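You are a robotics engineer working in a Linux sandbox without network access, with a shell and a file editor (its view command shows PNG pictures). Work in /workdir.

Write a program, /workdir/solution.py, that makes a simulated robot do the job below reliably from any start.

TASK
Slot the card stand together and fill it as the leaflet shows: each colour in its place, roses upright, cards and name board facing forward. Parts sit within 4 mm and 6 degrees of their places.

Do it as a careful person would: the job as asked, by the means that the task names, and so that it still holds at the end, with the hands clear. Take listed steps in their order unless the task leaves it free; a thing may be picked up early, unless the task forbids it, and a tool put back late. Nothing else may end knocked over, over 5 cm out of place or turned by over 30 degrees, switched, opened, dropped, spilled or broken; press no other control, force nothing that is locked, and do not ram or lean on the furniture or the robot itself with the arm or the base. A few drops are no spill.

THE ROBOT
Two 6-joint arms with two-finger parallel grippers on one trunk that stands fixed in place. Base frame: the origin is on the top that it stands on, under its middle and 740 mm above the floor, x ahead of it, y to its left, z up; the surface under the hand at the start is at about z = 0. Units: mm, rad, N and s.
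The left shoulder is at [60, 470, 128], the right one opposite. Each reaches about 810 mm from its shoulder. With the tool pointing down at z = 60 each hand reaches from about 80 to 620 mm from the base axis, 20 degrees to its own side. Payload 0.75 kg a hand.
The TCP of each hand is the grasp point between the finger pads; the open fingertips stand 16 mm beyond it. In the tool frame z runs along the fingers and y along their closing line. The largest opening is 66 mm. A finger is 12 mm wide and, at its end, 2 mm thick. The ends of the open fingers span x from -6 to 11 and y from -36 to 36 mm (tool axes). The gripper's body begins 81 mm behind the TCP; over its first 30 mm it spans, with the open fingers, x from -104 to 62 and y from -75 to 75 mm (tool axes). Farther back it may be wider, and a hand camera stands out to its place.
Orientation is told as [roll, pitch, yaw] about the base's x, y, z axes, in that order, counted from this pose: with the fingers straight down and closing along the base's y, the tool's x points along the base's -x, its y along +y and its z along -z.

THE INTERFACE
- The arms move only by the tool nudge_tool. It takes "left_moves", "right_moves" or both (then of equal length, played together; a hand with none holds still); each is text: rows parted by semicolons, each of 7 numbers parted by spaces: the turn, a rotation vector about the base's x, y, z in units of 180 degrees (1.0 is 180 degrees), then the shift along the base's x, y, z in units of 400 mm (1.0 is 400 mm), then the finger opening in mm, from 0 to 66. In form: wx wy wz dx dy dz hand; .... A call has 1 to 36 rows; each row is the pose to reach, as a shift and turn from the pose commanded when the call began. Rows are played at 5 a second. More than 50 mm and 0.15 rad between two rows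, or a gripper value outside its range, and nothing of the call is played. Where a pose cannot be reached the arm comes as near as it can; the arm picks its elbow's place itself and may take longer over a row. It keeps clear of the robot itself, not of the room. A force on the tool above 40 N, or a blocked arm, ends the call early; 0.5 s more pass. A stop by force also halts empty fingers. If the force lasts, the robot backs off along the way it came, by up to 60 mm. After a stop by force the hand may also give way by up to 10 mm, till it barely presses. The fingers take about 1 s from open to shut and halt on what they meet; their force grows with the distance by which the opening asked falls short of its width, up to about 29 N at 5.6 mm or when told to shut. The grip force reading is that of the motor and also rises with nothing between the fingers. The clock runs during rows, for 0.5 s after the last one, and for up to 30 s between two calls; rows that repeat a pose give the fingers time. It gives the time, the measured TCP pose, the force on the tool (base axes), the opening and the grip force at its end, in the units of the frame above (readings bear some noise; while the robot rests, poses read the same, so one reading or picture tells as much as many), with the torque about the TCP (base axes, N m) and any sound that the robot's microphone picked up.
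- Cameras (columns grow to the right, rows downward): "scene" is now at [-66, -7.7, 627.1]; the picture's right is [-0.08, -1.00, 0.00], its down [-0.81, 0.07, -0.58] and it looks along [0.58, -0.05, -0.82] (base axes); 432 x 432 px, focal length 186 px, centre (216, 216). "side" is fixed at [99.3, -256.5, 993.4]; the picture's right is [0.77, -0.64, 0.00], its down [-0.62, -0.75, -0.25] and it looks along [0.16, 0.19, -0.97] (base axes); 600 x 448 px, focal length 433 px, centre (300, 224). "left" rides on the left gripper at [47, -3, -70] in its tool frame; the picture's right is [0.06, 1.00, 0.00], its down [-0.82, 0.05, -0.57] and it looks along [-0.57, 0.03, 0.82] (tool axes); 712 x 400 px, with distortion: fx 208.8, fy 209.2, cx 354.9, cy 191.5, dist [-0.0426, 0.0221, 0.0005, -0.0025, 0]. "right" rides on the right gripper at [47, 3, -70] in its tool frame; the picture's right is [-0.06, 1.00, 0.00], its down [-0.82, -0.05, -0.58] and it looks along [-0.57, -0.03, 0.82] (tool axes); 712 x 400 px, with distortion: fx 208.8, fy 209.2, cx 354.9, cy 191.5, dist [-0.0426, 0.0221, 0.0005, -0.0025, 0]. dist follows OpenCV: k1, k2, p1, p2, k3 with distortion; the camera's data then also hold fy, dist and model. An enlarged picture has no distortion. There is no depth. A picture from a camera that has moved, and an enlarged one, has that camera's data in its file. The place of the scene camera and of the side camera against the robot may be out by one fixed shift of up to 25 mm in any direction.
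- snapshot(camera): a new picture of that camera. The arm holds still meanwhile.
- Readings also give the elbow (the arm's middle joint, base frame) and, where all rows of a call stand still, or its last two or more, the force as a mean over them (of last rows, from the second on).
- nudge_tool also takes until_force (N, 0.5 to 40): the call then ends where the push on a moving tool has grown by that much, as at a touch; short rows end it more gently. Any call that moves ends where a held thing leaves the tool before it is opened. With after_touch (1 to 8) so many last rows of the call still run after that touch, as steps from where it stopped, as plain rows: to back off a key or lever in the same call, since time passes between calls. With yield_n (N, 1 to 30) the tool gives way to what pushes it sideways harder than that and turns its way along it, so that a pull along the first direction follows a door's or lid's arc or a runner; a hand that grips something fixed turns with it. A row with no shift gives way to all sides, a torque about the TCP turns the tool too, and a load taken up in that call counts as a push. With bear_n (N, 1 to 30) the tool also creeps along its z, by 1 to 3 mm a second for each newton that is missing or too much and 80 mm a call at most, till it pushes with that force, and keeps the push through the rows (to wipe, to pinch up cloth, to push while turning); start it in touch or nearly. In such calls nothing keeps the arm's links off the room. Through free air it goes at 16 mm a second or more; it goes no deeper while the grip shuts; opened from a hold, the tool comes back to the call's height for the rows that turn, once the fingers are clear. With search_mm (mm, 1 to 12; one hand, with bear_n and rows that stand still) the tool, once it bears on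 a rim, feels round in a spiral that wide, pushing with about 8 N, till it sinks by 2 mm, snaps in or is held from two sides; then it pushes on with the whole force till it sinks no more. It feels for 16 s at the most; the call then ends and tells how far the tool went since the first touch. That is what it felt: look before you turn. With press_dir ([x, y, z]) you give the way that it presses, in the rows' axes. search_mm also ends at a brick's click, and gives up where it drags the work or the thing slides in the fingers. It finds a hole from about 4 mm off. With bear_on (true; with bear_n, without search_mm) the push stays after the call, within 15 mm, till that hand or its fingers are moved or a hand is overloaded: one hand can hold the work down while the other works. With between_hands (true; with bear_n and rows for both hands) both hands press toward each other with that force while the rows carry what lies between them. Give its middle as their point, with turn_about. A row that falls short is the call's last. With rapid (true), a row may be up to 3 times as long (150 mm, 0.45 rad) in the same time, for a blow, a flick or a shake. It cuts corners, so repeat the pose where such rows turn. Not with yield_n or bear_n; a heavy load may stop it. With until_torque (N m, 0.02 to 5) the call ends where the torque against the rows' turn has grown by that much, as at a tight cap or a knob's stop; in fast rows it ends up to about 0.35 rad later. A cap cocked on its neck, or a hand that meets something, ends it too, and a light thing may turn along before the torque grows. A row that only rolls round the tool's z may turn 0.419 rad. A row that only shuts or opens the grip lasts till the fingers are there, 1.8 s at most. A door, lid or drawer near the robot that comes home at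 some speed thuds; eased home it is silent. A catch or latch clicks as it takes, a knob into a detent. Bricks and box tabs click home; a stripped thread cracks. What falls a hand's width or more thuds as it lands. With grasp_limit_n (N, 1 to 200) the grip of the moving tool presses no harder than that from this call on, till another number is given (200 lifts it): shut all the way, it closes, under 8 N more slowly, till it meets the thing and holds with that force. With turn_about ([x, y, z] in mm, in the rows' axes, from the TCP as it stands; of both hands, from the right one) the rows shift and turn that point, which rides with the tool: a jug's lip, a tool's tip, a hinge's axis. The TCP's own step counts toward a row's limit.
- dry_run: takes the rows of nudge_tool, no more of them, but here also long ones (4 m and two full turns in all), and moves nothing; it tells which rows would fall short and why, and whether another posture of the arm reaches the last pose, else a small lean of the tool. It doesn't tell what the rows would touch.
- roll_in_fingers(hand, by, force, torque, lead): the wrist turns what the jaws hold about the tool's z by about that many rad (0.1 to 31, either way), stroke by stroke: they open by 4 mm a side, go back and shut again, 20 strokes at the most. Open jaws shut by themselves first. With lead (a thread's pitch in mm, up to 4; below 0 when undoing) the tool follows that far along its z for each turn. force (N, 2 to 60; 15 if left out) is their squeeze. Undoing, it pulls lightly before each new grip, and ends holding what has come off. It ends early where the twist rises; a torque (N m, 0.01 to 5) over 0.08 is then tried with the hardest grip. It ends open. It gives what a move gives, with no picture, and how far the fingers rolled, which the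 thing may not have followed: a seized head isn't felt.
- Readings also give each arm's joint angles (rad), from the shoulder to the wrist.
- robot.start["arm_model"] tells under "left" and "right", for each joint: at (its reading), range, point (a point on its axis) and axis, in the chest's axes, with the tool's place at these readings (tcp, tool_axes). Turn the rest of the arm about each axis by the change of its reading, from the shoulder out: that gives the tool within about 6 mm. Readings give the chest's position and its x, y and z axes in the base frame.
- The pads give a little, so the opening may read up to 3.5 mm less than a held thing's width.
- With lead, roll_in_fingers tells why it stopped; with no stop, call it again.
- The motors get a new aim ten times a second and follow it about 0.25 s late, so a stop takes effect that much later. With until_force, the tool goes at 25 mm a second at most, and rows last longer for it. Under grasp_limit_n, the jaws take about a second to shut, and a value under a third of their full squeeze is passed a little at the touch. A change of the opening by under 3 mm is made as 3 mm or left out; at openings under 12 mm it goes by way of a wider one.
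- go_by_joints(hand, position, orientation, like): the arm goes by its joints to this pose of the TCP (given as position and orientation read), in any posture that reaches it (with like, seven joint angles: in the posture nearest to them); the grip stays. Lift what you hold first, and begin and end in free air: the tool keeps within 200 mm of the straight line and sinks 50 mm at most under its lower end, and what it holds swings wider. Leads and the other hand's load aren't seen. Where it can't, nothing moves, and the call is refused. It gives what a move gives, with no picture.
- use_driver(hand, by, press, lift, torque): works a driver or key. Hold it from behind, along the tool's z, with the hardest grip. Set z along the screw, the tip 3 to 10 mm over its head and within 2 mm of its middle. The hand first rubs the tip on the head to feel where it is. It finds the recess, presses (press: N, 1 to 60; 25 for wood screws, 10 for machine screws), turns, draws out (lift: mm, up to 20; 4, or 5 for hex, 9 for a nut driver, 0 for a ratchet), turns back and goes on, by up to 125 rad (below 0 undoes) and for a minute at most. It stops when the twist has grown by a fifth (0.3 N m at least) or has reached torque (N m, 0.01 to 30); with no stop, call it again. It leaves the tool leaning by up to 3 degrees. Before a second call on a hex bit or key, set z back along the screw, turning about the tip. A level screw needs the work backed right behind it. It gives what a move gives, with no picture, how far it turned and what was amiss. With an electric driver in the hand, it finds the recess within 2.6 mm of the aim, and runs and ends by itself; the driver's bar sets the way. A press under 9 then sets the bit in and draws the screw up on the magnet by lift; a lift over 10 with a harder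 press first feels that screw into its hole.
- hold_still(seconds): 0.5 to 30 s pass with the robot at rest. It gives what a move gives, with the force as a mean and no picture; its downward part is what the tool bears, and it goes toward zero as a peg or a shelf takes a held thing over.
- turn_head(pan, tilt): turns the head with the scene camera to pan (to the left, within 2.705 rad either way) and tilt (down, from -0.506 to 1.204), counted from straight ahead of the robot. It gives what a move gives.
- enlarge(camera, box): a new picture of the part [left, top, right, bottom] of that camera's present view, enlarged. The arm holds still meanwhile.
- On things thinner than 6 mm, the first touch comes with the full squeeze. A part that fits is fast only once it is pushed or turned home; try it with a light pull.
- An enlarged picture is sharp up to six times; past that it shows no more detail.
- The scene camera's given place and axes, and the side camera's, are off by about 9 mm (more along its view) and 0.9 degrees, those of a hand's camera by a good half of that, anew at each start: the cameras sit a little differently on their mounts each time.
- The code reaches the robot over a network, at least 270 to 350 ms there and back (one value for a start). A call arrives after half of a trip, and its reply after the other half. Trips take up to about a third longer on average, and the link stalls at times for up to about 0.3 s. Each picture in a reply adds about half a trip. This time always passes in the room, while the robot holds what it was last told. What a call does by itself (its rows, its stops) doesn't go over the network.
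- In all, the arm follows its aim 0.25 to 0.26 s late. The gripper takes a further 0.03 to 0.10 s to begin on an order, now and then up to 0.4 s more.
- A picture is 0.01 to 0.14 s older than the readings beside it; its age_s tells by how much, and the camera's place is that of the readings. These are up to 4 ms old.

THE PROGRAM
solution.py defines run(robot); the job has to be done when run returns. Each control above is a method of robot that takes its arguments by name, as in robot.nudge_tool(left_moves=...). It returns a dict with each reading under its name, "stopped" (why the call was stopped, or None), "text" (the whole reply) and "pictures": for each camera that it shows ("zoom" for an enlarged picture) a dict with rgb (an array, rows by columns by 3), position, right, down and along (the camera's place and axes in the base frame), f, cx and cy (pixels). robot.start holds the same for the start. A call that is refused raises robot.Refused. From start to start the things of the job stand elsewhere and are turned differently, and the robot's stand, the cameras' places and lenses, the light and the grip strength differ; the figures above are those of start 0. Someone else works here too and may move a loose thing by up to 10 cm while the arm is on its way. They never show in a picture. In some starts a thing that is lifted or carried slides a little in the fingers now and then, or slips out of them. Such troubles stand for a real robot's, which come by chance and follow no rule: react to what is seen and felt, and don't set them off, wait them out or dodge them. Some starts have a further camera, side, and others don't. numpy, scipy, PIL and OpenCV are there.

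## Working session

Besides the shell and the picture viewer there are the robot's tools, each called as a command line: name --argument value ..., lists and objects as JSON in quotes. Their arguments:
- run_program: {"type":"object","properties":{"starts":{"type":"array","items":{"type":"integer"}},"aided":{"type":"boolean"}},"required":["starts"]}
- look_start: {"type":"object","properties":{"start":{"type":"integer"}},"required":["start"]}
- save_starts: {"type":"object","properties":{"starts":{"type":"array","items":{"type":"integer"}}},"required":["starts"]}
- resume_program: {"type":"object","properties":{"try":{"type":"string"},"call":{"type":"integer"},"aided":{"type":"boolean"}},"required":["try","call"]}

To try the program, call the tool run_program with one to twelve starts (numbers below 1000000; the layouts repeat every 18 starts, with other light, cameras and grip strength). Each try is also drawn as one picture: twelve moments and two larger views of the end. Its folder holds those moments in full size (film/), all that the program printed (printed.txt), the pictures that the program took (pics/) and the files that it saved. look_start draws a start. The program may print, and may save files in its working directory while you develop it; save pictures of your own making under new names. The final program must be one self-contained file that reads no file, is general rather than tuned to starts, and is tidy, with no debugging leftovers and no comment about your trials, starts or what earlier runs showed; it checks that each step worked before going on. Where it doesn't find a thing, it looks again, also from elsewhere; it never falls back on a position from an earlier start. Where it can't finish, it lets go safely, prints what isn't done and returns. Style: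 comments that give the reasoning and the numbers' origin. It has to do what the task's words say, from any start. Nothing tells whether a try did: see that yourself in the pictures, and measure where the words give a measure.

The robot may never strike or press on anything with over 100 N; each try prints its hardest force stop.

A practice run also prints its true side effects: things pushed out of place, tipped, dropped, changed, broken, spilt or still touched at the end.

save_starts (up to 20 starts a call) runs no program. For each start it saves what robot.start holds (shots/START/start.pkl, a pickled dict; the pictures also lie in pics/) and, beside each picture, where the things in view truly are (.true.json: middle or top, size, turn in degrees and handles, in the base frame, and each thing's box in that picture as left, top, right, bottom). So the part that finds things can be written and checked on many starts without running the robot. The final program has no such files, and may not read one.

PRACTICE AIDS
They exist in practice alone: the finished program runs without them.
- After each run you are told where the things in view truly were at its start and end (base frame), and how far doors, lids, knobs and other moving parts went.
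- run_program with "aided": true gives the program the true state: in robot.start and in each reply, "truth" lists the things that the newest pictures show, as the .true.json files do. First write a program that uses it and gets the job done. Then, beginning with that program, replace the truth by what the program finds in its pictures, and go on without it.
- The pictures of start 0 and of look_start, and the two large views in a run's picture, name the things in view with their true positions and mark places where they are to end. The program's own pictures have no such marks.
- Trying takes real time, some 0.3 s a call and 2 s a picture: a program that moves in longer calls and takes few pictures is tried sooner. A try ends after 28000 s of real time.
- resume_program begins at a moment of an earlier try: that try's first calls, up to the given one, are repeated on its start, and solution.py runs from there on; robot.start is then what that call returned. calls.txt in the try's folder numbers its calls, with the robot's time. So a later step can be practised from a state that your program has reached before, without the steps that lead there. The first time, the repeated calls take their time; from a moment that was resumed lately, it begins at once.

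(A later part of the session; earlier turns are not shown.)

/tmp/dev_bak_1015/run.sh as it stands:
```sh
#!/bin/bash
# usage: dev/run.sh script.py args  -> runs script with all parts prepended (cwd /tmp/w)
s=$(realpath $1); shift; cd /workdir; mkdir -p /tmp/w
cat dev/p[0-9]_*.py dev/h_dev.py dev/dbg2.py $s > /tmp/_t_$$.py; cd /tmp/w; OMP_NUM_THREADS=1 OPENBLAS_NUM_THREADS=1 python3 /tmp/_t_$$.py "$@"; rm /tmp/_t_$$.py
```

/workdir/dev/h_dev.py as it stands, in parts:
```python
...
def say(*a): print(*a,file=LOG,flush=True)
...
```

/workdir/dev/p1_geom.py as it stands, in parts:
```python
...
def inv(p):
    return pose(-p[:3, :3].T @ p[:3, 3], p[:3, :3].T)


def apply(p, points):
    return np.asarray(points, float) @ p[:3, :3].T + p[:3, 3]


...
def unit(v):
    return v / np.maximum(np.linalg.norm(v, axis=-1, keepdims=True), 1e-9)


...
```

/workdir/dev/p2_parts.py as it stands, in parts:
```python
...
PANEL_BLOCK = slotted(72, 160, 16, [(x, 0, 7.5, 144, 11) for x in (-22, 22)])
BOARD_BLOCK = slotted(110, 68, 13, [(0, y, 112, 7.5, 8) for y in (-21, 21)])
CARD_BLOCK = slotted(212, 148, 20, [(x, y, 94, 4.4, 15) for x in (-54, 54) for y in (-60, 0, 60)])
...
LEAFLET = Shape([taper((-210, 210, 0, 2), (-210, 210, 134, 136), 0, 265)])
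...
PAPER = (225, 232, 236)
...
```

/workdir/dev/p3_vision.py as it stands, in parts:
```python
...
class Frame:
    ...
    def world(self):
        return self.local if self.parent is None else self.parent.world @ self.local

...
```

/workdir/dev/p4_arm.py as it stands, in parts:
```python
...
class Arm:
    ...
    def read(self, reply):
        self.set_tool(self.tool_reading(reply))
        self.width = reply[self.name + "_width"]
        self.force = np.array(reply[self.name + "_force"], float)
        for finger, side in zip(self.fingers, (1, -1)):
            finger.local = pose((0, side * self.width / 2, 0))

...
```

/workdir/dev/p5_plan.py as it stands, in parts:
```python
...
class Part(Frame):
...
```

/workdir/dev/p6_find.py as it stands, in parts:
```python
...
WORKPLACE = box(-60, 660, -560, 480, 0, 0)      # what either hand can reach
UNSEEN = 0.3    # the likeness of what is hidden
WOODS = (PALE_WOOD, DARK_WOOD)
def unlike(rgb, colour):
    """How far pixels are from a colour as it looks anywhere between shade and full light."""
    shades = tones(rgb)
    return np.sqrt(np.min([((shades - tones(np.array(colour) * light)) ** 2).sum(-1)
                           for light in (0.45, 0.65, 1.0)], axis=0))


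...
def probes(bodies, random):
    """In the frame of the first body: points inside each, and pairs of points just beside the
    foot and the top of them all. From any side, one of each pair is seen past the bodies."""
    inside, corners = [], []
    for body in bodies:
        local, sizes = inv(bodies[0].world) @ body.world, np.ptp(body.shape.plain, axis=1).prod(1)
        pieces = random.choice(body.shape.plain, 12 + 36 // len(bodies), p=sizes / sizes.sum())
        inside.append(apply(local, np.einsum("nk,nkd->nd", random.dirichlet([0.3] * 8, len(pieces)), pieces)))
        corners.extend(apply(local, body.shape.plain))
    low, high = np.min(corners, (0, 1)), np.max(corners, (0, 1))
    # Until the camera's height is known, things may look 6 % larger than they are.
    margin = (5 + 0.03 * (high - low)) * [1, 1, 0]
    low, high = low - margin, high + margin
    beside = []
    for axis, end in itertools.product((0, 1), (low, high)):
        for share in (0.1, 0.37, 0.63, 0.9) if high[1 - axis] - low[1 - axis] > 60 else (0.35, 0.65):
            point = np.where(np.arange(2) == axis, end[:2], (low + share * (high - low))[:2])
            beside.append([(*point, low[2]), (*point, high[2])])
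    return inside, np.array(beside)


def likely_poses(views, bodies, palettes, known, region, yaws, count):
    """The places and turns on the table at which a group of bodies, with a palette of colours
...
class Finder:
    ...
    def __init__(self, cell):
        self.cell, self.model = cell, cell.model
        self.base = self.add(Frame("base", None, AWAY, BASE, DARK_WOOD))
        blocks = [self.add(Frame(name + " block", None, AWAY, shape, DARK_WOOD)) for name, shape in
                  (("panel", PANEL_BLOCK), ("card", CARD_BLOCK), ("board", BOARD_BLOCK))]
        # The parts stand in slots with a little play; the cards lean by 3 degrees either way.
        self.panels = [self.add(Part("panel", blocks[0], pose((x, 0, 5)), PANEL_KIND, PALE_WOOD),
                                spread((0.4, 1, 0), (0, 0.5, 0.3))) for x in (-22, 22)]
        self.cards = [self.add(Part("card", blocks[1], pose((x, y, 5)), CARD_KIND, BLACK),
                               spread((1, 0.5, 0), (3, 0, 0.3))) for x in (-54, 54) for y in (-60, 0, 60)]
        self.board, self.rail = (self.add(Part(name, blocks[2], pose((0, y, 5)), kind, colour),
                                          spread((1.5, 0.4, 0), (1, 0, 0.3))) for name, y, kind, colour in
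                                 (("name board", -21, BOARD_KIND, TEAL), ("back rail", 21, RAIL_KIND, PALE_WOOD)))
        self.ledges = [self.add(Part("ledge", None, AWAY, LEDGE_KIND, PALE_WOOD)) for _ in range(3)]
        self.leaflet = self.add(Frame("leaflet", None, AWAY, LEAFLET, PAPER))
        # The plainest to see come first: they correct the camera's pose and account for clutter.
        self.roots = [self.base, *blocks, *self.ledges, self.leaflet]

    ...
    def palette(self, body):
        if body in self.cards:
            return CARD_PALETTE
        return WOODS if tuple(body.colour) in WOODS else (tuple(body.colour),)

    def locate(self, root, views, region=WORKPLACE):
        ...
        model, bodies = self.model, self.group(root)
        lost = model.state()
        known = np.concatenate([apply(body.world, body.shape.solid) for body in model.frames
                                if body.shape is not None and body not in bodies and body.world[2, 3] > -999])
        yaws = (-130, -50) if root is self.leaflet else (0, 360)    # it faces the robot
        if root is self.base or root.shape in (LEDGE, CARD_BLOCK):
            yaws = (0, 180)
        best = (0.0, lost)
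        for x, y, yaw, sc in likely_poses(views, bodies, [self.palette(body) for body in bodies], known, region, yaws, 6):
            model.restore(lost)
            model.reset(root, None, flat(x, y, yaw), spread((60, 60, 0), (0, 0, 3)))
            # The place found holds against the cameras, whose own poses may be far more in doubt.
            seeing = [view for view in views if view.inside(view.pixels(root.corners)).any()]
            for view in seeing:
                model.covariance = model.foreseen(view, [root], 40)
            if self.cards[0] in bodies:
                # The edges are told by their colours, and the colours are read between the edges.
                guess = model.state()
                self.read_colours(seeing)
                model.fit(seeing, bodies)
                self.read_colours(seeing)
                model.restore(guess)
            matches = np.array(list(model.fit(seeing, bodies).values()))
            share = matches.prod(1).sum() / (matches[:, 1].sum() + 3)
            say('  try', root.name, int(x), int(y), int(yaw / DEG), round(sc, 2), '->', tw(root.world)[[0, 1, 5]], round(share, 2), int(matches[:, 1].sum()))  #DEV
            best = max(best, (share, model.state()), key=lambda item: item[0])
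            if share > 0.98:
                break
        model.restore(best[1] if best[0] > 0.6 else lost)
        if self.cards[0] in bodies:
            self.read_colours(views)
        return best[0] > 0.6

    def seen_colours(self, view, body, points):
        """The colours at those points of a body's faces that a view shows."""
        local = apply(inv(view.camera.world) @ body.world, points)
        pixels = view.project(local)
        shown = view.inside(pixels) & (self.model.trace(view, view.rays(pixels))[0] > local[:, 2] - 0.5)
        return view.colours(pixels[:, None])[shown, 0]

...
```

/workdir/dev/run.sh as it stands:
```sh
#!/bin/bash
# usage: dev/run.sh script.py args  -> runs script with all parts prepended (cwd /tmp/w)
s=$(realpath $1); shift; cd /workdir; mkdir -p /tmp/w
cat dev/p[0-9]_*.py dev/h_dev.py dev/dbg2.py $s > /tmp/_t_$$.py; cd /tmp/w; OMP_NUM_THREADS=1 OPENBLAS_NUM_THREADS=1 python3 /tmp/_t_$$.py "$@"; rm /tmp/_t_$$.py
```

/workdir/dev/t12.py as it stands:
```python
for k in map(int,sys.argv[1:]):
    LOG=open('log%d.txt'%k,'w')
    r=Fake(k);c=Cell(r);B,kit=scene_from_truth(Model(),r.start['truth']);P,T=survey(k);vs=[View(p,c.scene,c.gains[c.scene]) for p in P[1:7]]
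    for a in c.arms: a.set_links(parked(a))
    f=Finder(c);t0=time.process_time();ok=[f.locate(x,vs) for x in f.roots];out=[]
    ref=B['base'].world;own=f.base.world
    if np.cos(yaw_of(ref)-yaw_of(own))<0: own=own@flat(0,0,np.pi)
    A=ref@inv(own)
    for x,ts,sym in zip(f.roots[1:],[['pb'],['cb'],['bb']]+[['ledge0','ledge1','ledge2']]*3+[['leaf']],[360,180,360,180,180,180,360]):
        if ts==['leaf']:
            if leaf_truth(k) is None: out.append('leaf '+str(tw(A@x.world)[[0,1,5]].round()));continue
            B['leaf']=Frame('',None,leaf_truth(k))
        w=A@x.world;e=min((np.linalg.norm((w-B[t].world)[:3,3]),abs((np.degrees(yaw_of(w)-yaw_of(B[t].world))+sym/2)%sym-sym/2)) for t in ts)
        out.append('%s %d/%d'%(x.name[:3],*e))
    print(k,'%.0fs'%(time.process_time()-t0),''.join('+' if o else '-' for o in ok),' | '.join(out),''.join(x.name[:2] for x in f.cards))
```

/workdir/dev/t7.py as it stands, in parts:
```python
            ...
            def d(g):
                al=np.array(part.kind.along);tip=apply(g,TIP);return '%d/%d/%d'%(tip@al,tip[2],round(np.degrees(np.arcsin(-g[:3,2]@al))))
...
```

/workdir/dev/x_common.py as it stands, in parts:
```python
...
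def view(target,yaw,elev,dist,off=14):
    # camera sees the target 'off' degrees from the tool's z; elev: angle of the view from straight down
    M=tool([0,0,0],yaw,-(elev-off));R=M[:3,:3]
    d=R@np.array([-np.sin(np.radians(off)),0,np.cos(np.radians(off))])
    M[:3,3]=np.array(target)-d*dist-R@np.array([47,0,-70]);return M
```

View /tmp/w/o.png

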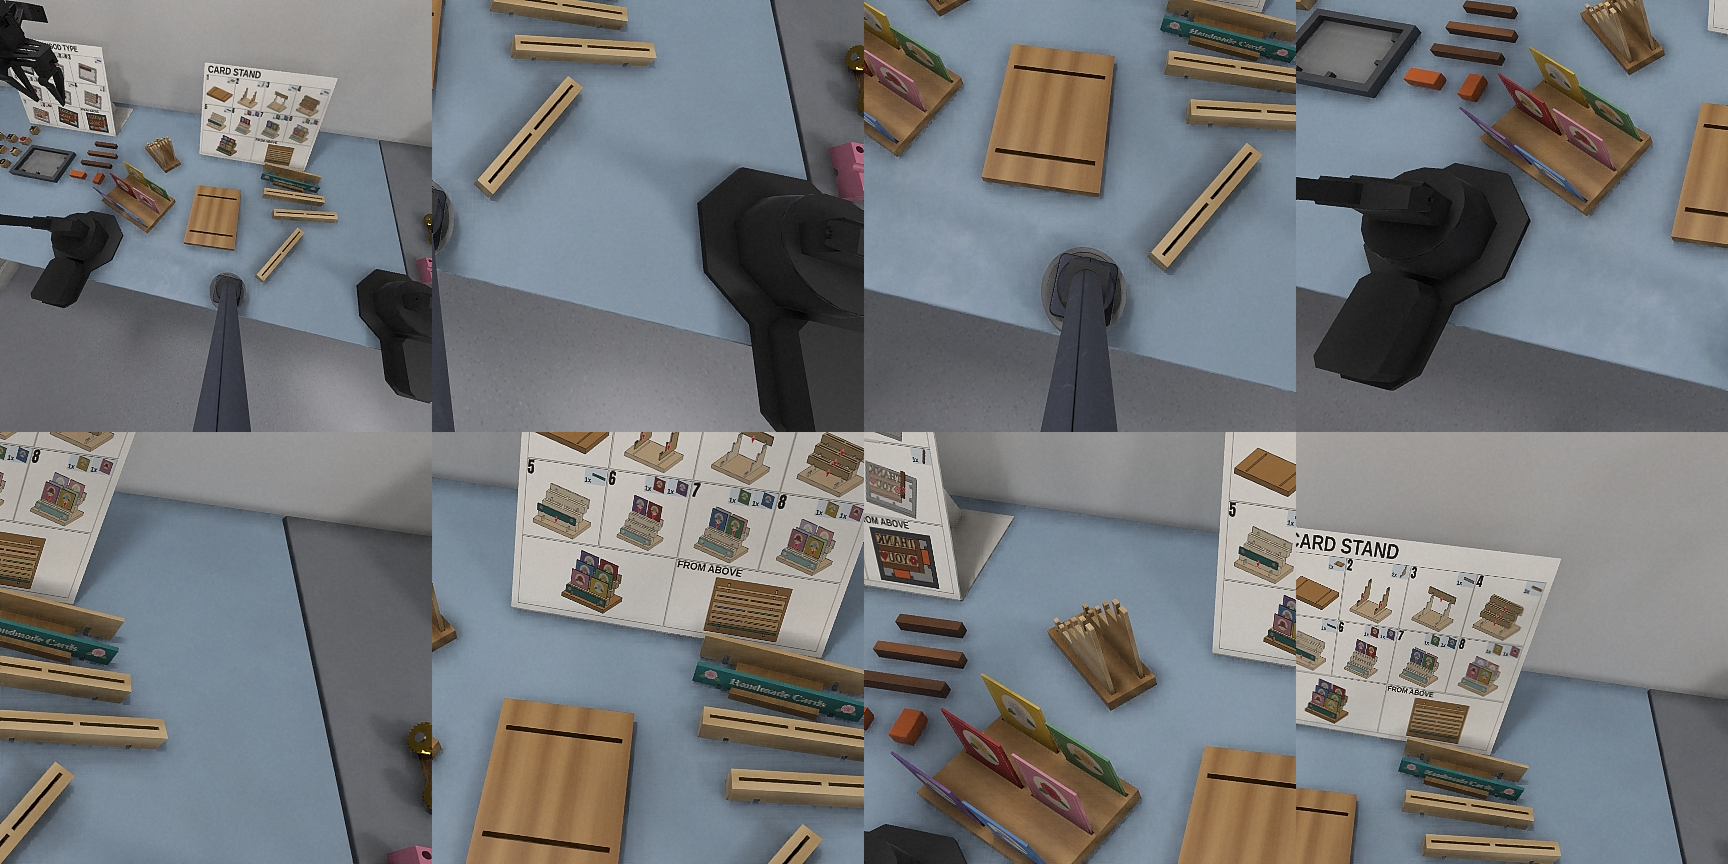

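```bash
cd /workdir; python3 - <<'E'
s=open('dev/p6_find.py').read()
s=s.replace('''            beside.append([(*point, low[2]), (*point, high[2])])
''','''            if not (bodies[0].shape is LEAFLET and axis == 1 and end is high):      # it hides what is behind it
                beside.append([(*point, low[2]), (*point, high[2])])
''')
s=s.replace("UNSEEN = 0.3 ","UNSEEN = 0.4 ")
s=s.replace("self.roots = [self.base, *blocks, *self.ledges, self.leaflet]","self.roots = [self.base, *blocks, *self.ledges, self.leaflet]")
s=s.replace('''(("panel", PANEL_BLOCK), ("card", CARD_BLOCK), ("board", BOARD_BLOCK))''','''(("card", CARD_BLOCK), ("panel", PANEL_BLOCK), ("board", BOARD_BLOCK))''')
s=s.replace('Part("panel", blocks[0]','Part("panel", blocks[1]').replace('Part("card", blocks[1]','Part("card", blocks[0]')
s=s.replace("if share > 0.98:","if share > 0.92:")
open('dev/p6_find.py','w').write(s)
s=open('dev/t12.py').read()
s=s.replace("[['pb'],['cb'],['bb']]","[['cb'],['pb'],['bb']]").replace("[360,180,360,180","[180,360,360,180")
open('dev/t12.py','w').write(s)
E
(dev/run.sh dev/t12.py 0 1 2 3 4 5 6 7 8 & dev/run.sh dev/t12.py 9 10 11 12 13 14 15 16 17; wait) 2>&1| sort -n | cut -c1-250; grep -h "try leaf" /tmp/w/log14.txt /tmp/w/log0.txt
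```

```text
0 16s ++++++++ car 2/0 | pan 1/0 | boa 0/0 | led 1/0 | led 0/0 | led 1/0 | leaf [ 535. -147.  -94.] grpiblyerepu
1 21s ++++++++ car 2/0 | pan 1/0 | boa 2/0 | led 1/0 | led 1/0 | led 1/0 | leaf [ 552. -210.  -91.] grpiblyerepu
2 19s ++++++++ car 0/0 | pan 1/0 | boa 2/0 | led 1/0 | led 1/0 | led 1/0 | leaf [ 503. -181.  -89.] grpiblyerepu
3 15s ++++++++ car 1/0 | pan 3/0 | boa 2/0 | led 2/1 | led 1/0 | led 2/0 | leaf [ 536. -182.  -92.] grpiblyerepu
4 15s ++++++++ car 1/0 | pan 1/0 | boa 2/0 | led 1/0 | led 1/0 | led 1/0 | leaf [ 522. -254.  -85.] grpiblyerepu
5 21s ++++++++ car 0/0 | pan 1/0 | boa 1/0 | led 0/0 | led 0/0 | led 0/0 | leaf [ 532. -289.  -94.] grpiblyerepu
6 19s ++++++++ car 2/0 | pan 3/0 | boa 1/0 | led 1/0 | led 1/0 | led 0/0 | leaf [ 545. -173.  -86.] grpiblyerepu
7 17s ++++++++ car 2/0 | pan 3/0 | boa 3/0 | led 2/0 | led 2/0 | led 2/0 | leaf [535. -80. -87.] grpiblyerepu
8 17s ++++++++ car 0/0 | pan 2/0 | boa 1/0 | led 1/0 | led 1/0 | led 1/0 | leaf [ 529. -173.  -83.] grpiblyerepu
9 19s ++++++++ car 0/0 | pan 1/0 | boa 0/0 | led 1/0 | led 1/0 | led 0/0 | leaf [ 552. -131.  -90.] grpiblyerepu
10 21s ++++++++ car 1/0 | pan 1/0 | boa 1/0 | led 2/0 | led 2/0 | led 2/0 | lea 5/0 grpiblyerepu
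11 19s ++++++++ car 1/0 | pan 2/0 | boa 1/0 | led 0/0 | led 0/0 | led 0/0 | leaf [ 485. -172.  -90.] grpiblyerepu
12 18s ++++++++ car 1/0 | pan 1/0 | boa 1/0 | led 1/0 | led 1/0 | led 1/0 | lea 5/0 grpiblyerepu
13 15s ++++++++ car 0/0 | pan 0/0 | boa 1/0 | led 0/0 | led 1/0 | led 1/0 | lea 5/0 grpiblyerepu
14 19s ++++++++ car 0/0 | pan 0/0 | boa 0/0 | led 1/0 | led 0/0 | led 0/0 | leaf [502.  -0. -89.] grpiblyerepu
15 14s ++++++++ car 1/0 | pan 0/0 | boa 1/0 | led 2/0 | led 2/0 | led 2/0 | leaf [ 539. -234.  -95.] grpiblyerepu
16 14s ++++++++ car 1/0 | pan 2/0 | boa 2/0 | led 1/0 | led 2/0 | led 1/0 | leaf [ 527. -192.  -87.] grpiblyerepu
17 21s ++++++++ car 1/0 | pan 3/0 | boa 2/0 | led 2/0 | led 2/0 | led 2/0 | leaf [ 505. -286.  -88.] grpiblyerepu
  try leaflet 484 0 -90 1.15 -> [484.97  -5.76 -89.63] 0.77 24
  try leaflet 620 120 -58 1.15 -> [622.07 126.55 -57.11] 0.06 26
  try leaflet 644 88 -54 1.14 -> [630.32  85.98 -56.02] 0.1 26
  try leaflet 612 52 -82 1.13 -> [609.88  50.45 -83.12] 0.28 21
  try leaflet 476 -28 -90 1.11 -> [515.07 -16.61 -88.68] 0.4 23
  try leaflet 484 72 -94 1.11 -> [488.03  59.84 -90.9 ] 0.3 22
  try leaflet 520 -164 -94 1.16 -> [ 524.65 -162.74  -94.97] 0.72 12
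  try leaflet 520 -196 -94 1.13 -> [ 524.7  -164.2   -94.91] 0.67 12
  try leaflet 508 -244 -94 1.11 -> [ 518.61 -245.89  -94.59] 0.34 11
  try leaflet 644 -92 -58 1.09 -> [634.73 -85.96 -58.25] 0.19 21
  try leaflet 644 -284 -78 1.08 -> [ 674.3  -262.63  -78.41] 0.28 15
  try leaflet 648 -244 -106 1.07 -> [ 666.02 -217.5  -105.49] 0.29 12
```

```bash
cd /workdir; python3 - <<'E'
s=open('dev/p6_find.py').read()
s=s.replace('''        for x, y, yaw, sc in likely_poses(views, bodies, [self.palette(body) for body in bodies], known, region, yaws, 6):
''','''        guesses = likely_poses(views, bodies, [self.palette(body) for body in bodies], known, region, yaws, 14)
        for rank, (x, y, yaw, sc) in enumerate(guesses):
''')
s=s.replace("if share > 0.92:","if best[0] > (0.7 if rank > 4 else 0.9):")
open('dev/p6_find.py','w').write(s)
s=open('dev/t12.py').read()
s=s.replace("    print(k,'%.0fs'","    pickle.dump(([A@x.world for x in f.roots],[x.name for x in f.cards]),open('/workdir/data/found%d.pkl'%k,'wb'))\n    print(k,'%.0fs'")
open('dev/t12.py','w').write(s)
E
(dev/run.sh dev/t12.py 0 1 2 3 4 5 6 7 8 & dev/run.sh dev/t12.py 9 10 11 12 13 14 15 16 17; wait) 2>&1| sort -n | cut -c1-20 | tr '\n' ';'; (dev/run.sh dev/t7.py 0 1 2 3 4 5 6 7 8 & dev/run.sh dev/t7.py 9 10 11 12 13 14 15 16 17; wait) 2>&1| sort -n | sed 's/ r[0-9][0-9]//g' | cut -c1-420
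```

```text
0 15s ++++++++ car 2;1 14s ++++++++ car 2;2 18s ++++++++ car 0;3 15s ++++++++ car 1;4 15s ++++++++ car 1;5 14s ++++++++ car 0;6 17s ++++++++ car 2;7 15s ++++++++ car 2;8 17s ++++++++ car 0;9 17s ++++++++ car 0;10 14s ++++++++ car ;11 16s ++++++++ car ;12 14s ++++++++ car ;13 14s ++++++++ car ;14 19s ++++++++ car ;15 14s ++++++++ car ;16 14s ++++++++ car ;17 20s ++++++++ car ;0 3.8s left l 1.1 20/62/-30 | right panel BLOCKED | back r 0.0 0/26/0 | front r 0.0 0/21/0 | middle r 0.0 0/21/0 | back r 1.2 0/21/0 | name r 1.4 0/24/0 | purple l 0.6 0/77/30 | red l 0.1 0/77/10 | blue l 0.9 17/77/20 | green l 0.0 0/77/0 | pink l 0.5 17/77/10 | yellow l 0.0 0/77/0
1 3.6s left l 1.5 20/62/-40 | right l 0.8 20/61/-20 | back r 0.0 0/26/0 | front r 0.0 0/21/0 | middle r 0.0 0/21/0 | back r 1.2 0/21/0 | name r 1.4 0/24/0 | purple r 1.1 17/77/40 ROUTE no free way | red r 2.8 17/81/50 | blue r 0.8 17/77/10 | green r 0.9 34/77/30 | pink r 1.4 17/77/20 | yellow l 0.7 34/77/20
2 5.1s left l 0.8 20/61/-20 | right l 0.8 20/61/-20 | back r 0.0 0/26/0 | front r 0.0 0/21/0 | middle r 0.0 0/21/0 | back r 1.9 0/21/0 | name r 1.4 0/24/0 | purple r 1.1 17/77/40 | red r 1.5 34/77/40 | blue r 0.7 17/77/10 | green r 0.7 34/77/20 | pink r 0.9 17/77/20 | yellow l 0.8 34/77/20
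3 4.6s left l 0.6 20/61/-10 | right l 1.0 20/61/-20 | back r 0.0 0/26/0 | front r 0.0 0/21/0 | middle r 0.0 0/21/0 | back r 1.7 0/21/0 | name r 1.4 0/24/0 | purple l 1.3 -34/77/40 | red l 5.5 17/77/20>-34/81/-30@[420   0  65] | blue l 0.5 34/77/0 | green l 0.0 0/77/0 | pink l 0.0 0/77/0 | yellow l 0.0 0/77/0
4 4.5s left l 0.6 20/61/-10 | right l 2.0 -4/40/-30 | back r 0.1 0/25/10 | front r 0.0 0/21/0 | middle r 0.0 0/21/0 | back r 1.2 0/21/0 | name r 1.4 0/24/0 | purple l 0.0 0/77/0 | red l 0.2 -17/77/-10 ROUTE no free way | blue l 0.0 0/77/0 | green l 0.5 -17/77/-10 | pink l 0.1 0/77/0 | yellow l 0.3 -34/77/0
5 6.8s left l 1.1 20/62/-30 | right l 5.7 -4/40/-30>20/62/30@[ 140 -110   51] | back r 0.0 0/26/0 | front r 0.0 0/21/0 | middle r 0.0 0/21/0 | back r 1.2 0/21/0 | name r 1.4 0/24/0 | purple l 0.6 0/77/-30 | red r 1.5 34/77/40 | blue r 0.5 17/77/10 | green l 2.9 -34/77/-30 ROUTE no free way | pink l 0.5 -34/77/-10 | yellow l 4.3 -17/77/-20>34/77/30@[280 110  65]
6 4.8s left l 0.6 20/61/-10 | right l 0.5 20/62/0 | back r 0.0 0/26/0 | front r 0.0 0/21/0 | middle r 0.0 0/21/0 | back r 1.2 0/21/0 | name r 1.4 0/24/0 | purple l 1.5 0/77/30 | red l 5.1 17/77/20>-17/81/-40@[420 110  65] | blue l 0.7 17/77/10 | green l 0.0 0/77/0 | pink l 0.0 0/77/0 | yellow l 0.0 0/77/0
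7 3.9s left l 0.6 20/61/-10 | right l 0.5 20/62/0 | back r 0.0 0/26/0 | front l 2.7 20/21/-30 | middle l 0.8 0/21/30 | back r 8.3 20/21/40>-45/21/0@[420 110  95] | name r 9.3 20/23/30>-70/24/0@[350 110 154] | purple l 0.0 0/77/0 | red l 0.0 0/77/0 | blue l 0.0 0/77/0 | green l 0.0 0/77/0 | pink l 0.0 0/77/0 | yellow l 0.0 0/77/0
8 5.1s left l 0.7 20/61/-10 | right l 0.6 20/62/-10 | back r 0.0 0/26/0 | front r 0.0 0/21/0 | middle r 0.0 0/21/0 | back r 1.2 0/21/0 | name r 1.4 0/24/0 | purple r 2.9 17/81/50 | red l 5.6 17/77/20>-34/81/-30@[350 110  65] | blue l 1.1 17/77/20 | green r 0.5 34/77/10 | pink l 0.0 0/77/0 | yellow l 0.0 0/77/0
9 3.8s left l 0.6 20/61/-10 | right l 0.6 20/61/-10 | back r 0.0 0/26/0 | front r 0.0 0/21/0 | middle r 0.0 0/21/0 | back r 1.2 0/21/0 | name r 1.4 0/24/0 | purple l 1.5 34/77/40 | red l 1.3 -34/77/30 | blue l 1.0 0/77/20 | green l 0.1 17/77/0 | pink l 0.1 17/77/0 | yellow l 0.0 0/77/0
10 3.2s left l 1.5 20/62/-40 | right l 0.6 20/61/-10 | back r 0.0 0/26/0 | front r 0.0 0/21/0 | middle r 0.0 0/21/0 | back r 1.2 0/21/0 | name r 1.4 0/24/0 | purple r 1.8 34/77/40 | red l 0.6 17/77/30 | blue r 0.9 17/77/20 | green l 0.6 34/77/10 | pink l 0.9 17/77/20 | yellow l 0.1 17/77/0
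11 6.2s left l 0.8 20/61/-20 | right l 0.5 20/62/0 | back r 0.0 0/26/0 | front r 0.0 0/21/0 | middle r 0.1 0/21/-10 | back r 1.2 0/21/0 | name r 1.4 0/24/0 | purple l 4.3 -34/77/-10>34/77/30@[350 110  65] | red l 1.4 17/77/-40 ROUTE no free way | blue l 0.0 0/77/0 | green l 0.0 0/77/0 | pink l 0.0 0/77/0 | yellow l 0.0 0/77/0 ROUTE no free way
12 3.8s left l 0.6 20/61/-10 | right l 0.5 20/62/0 | back r 0.0 0/26/0 | front r 0.0 0/21/0 | middle r 0.0 0/21/0 | back r 1.9 20/21/0 | name r 1.4 0/24/0 | purple l 0.2 0/77/20 | red l 0.1 0/77/10 | blue l 0.1 17/77/0 | green l 0.0 0/77/0 | pink l 0.0 0/77/0 | yellow l 0.0 0/77/0
13 3.5s left l 0.6 20/61/-10 | right l 0.5 20/62/0 | back r 0.0 0/26/0 | front r 0.0 0/21/0 | middle r 0.0 0/21/0 | back r 1.3 0/21/0 | name r 3.4 45/24/0 | purple l 0.1 0/77/10 | red l 0.0 0/77/0 | blue l 0.0 0/77/0 | green l 0.0 0/77/0 | pink l 0.0 0/77/0 | yellow l 0.0 0/77/0
14 3.7s left l 0.6 20/61/-10 | right l 0.5 20/62/0 | back r 0.1 0/25/10 | front l 2.1 0/21/-20 | middle r 0.8 0/21/30 | back ledge BLOCKED | name r 7.4 20/24/40>-45/24/0@[420 110  94] | purple l 0.0 0/77/0 | red l 0.0 0/77/0 | blue l 0.0 0/77/0 | green l 0.0 0/77/0 | pink l 0.0 0/77/0 | yellow l 0.0 0/77/0
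15 4.7s left l 1.1 20/62/-30 | right l 0.6 20/61/-10 | back r 0.0 0/26/0 | front r 0.1 0/21/0 | middle r 0.1 0/21/-10 | back r 1.7 0/21/0 | name r 1.4 0/24/0 | purple r 1.1 17/77/40 | red l 5.2 17/77/20>-34/81/-30@[420   0  65] | blue r 0.9 17/77/20 | green r 0.5 34/77/10 | pink r 0.6 17/77/10 | yellow l 0.2 17/77/0
16 5.6s left l 0.6 20/61/-10 | right l 0.5 20/62/0 | back r 0.0 0/26/0 | front r 0.0 0/21/0 | middle r 0.3 0/21/0 | back r 1.3 0/21/0 | name r 1.4 0/24/0 | purple l 6.1 -34/77/-20>34/77/40@[420   0  65] | red card BLOCKED | blue l 0.5 34/77/0 | green l 0.0 0/77/0 | pink l 0.0 0/77/0 | yellow l 0.0 0/77/0
17 3.6s left l 0.8 20/61/-20 | right l 0.5 20/62/0 | back r 0.0 0/26/0 | front r 0.0 0/21/0 | middle r 0.0 0/21/0 | back r 1.2 0/21/0 | name r 1.4 0/24/0 | purple l 0.7 17/77/30 | red l 0.2 0/77/20 | blue r 1.0 17/77/20 | green l 0.0 0/77/0 | pink l 0.3 34/77/0 | yellow l 0.0 0/77/0
```

```bash
cd /workdir; python3 - <<'E'
s=open('dev/p6_find.py').read()
s+='''
    def read_print(self, view, part):
        """Above 0 if this view shows that a card or the board has its print on the side that
        counts as its front, below 0 if it is on the other; the more, the clearer. Backs are plain."""
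        to_camera = unit(apply(inv(part.world), view.camera.world[:3, 3]))
        side = np.sign(to_camera[1])
        points = np.mgrid[-20:21:4, 0:1, 36:66:4] if part in self.cards else np.mgrid[-60:61:2, 0:1, 13:24:2]
        seen = self.seen_colours(view, part, points.reshape(3, -1).T + (0, side * part.shape.high[1], 0))
        if abs(to_camera[1]) < 0.25 or len(seen) < 30:
            return 0
        say('   print', part.name, side, round(to_camera[1], 2), len(seen), (unlike(seen, part.colour) > 0.2).mean().round(2))  #DEV
        return abs(to_camera[1]) * (-side if (unlike(seen, part.colour) > 0.2).mean() > 0.12 else side)
'''
open('dev/p6_find.py','w').write(s)
s=open('dev/t12.py').read()
s=s.replace("    pickle.dump(","    [f.read_print(v,p) for v in vs for p in f.cards+[f.board]]\n    pickle.dump(")
open('dev/t12.py','w').write(s)
E
(dev/run.sh dev/t12.py 0 1 2 3 4 5 6 7 8 & dev/run.sh dev/t12.py 9 10 11 12 13 14 15 16 17; wait) 2>&1| grep -v ++++++++; for n in name purple red blue green pink yellow; do echo -n "$n: "; cat /tmp/w/log?.txt /tmp/w/log??.txt | grep "print $n" | awk '{print $NF}' | sort -n | awk '{a[NR]=$1} END{print NR, a[1],a[2],a[3],a[int(NR/2)],a[NR]}'; done
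```

```text
name: 62 0.75 0.77 0.78 0.88 0.98
purple: 28 0.93 0.93 0.93 0.97 0.98
red: 47 0.93 0.94 0.94 0.98 0.99
blue: 45 0.93 0.93 0.94 0.95 0.99
green: 56 0.83 0.84 0.85 0.91 0.98
pink: 64 0.5 0.51 0.52 0.78 0.88
yellow: 47 0.91 0.93 0.93 0.95 0.99
```

```bash
cd /workdir; python3 - <<'E'
s=open('dev/p6_find.py').read()
a=s.index("        say('   print'")
s=s[:a]+'''        white = (unlike(seen, PAPER) < unlike(seen, part.colour)).mean()
        say('   print', part.name, side, round(to_camera[1], 2), len(seen), np.percentile(seen, (10, 50, 90), axis=0).astype(int).ravel(), white.round(2))  #DEV
        return abs(to_camera[1]) * (-side if white > 0.15 else side)
'''
open('dev/p6_find.py','w').write(s)
E
(dev/run.sh dev/t12.py 0 1 2 3 & dev/run.sh dev/t12.py 9 10 11 6; wait) 2>&1| grep -v ++++++++; cd /tmp/w; for n in name purple red blue green pink yellow; do  cat log{0,1,2,3,9,10,11,6}.txt | grep "print $n" | awk '{print $NF, $0}' | sort -n | sed -n '1,2p;$p' | cut -d' ' -f2-; done
```

```text
   print name board -1.0 -0.6 366 [29 52 52 56 71 70 78 89 89] 0.66
   print name board -1.0 -0.64 366 [ 32  66  69  69  88  91  94 110 113] 0.67
   print name board -1.0 -0.6 204 [43 57 55 60 72 72 74 83 84] 0.89
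   print purple 1.0 0.4 88 [ 62  73  75  98 107 112 110 117 122] 0.94
   print purple 1.0 0.4 88 [ 62  76  77  96 105 110 109 116 120] 0.94
   print purple 1.0 0.51 88 [109 118 116 154 162 166 170 177 179] 0.98
   print red 1.0 0.53 88 [ 59  57  38  99  87  69 112 106  98] 0.84
   print red 1.0 0.53 88 [ 53  57  38 100  88  70 111 105 100] 0.85
   print red 1.0 0.52 88 [ 84  75  56 117 107  83 133 130 123] 0.97
   print blue 1.0 0.32 88 [ 81  91 100 115 116 126 136 145 154] 0.92
   print blue 1.0 0.32 88 [ 78  91  92 120 117 129 140 149 156] 0.93
   print blue 1.0 0.42 76 [ 96 100 106 133 127 131 155 163 162] 0.99
   print green 1.0 0.53 70 [ 64  65  38  97  84  59 111  98  83] 0.46
   print green 1.0 0.47 88 [ 53  58  34  93  82  58 111 101  89] 0.47
   print green 1.0 0.5 88 [ 68  70  44 100  85  65 115 104  93] 0.57
   print pink 1.0 0.57 51 [ 68  32  36  96  66  56 125 122 113] 0.41
   print pink 1.0 0.52 88 [ 75  33  37  93  82  76 125 120 114] 0.48
   print pink 1.0 0.53 52 [ 91  45  47 124 107 101 149 145 137] 0.6
   print yellow 1.0 0.53 35 [ 58  63  35 105  99  83 123 117 107] 0.86
   print yellow 1.0 0.59 88 [ 76  71  44 112 108  97 135 130 123] 0.89
   print yellow 1.0 0.56 88 [ 90  86  61 116 110 106 131 127 119] 0.95
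```

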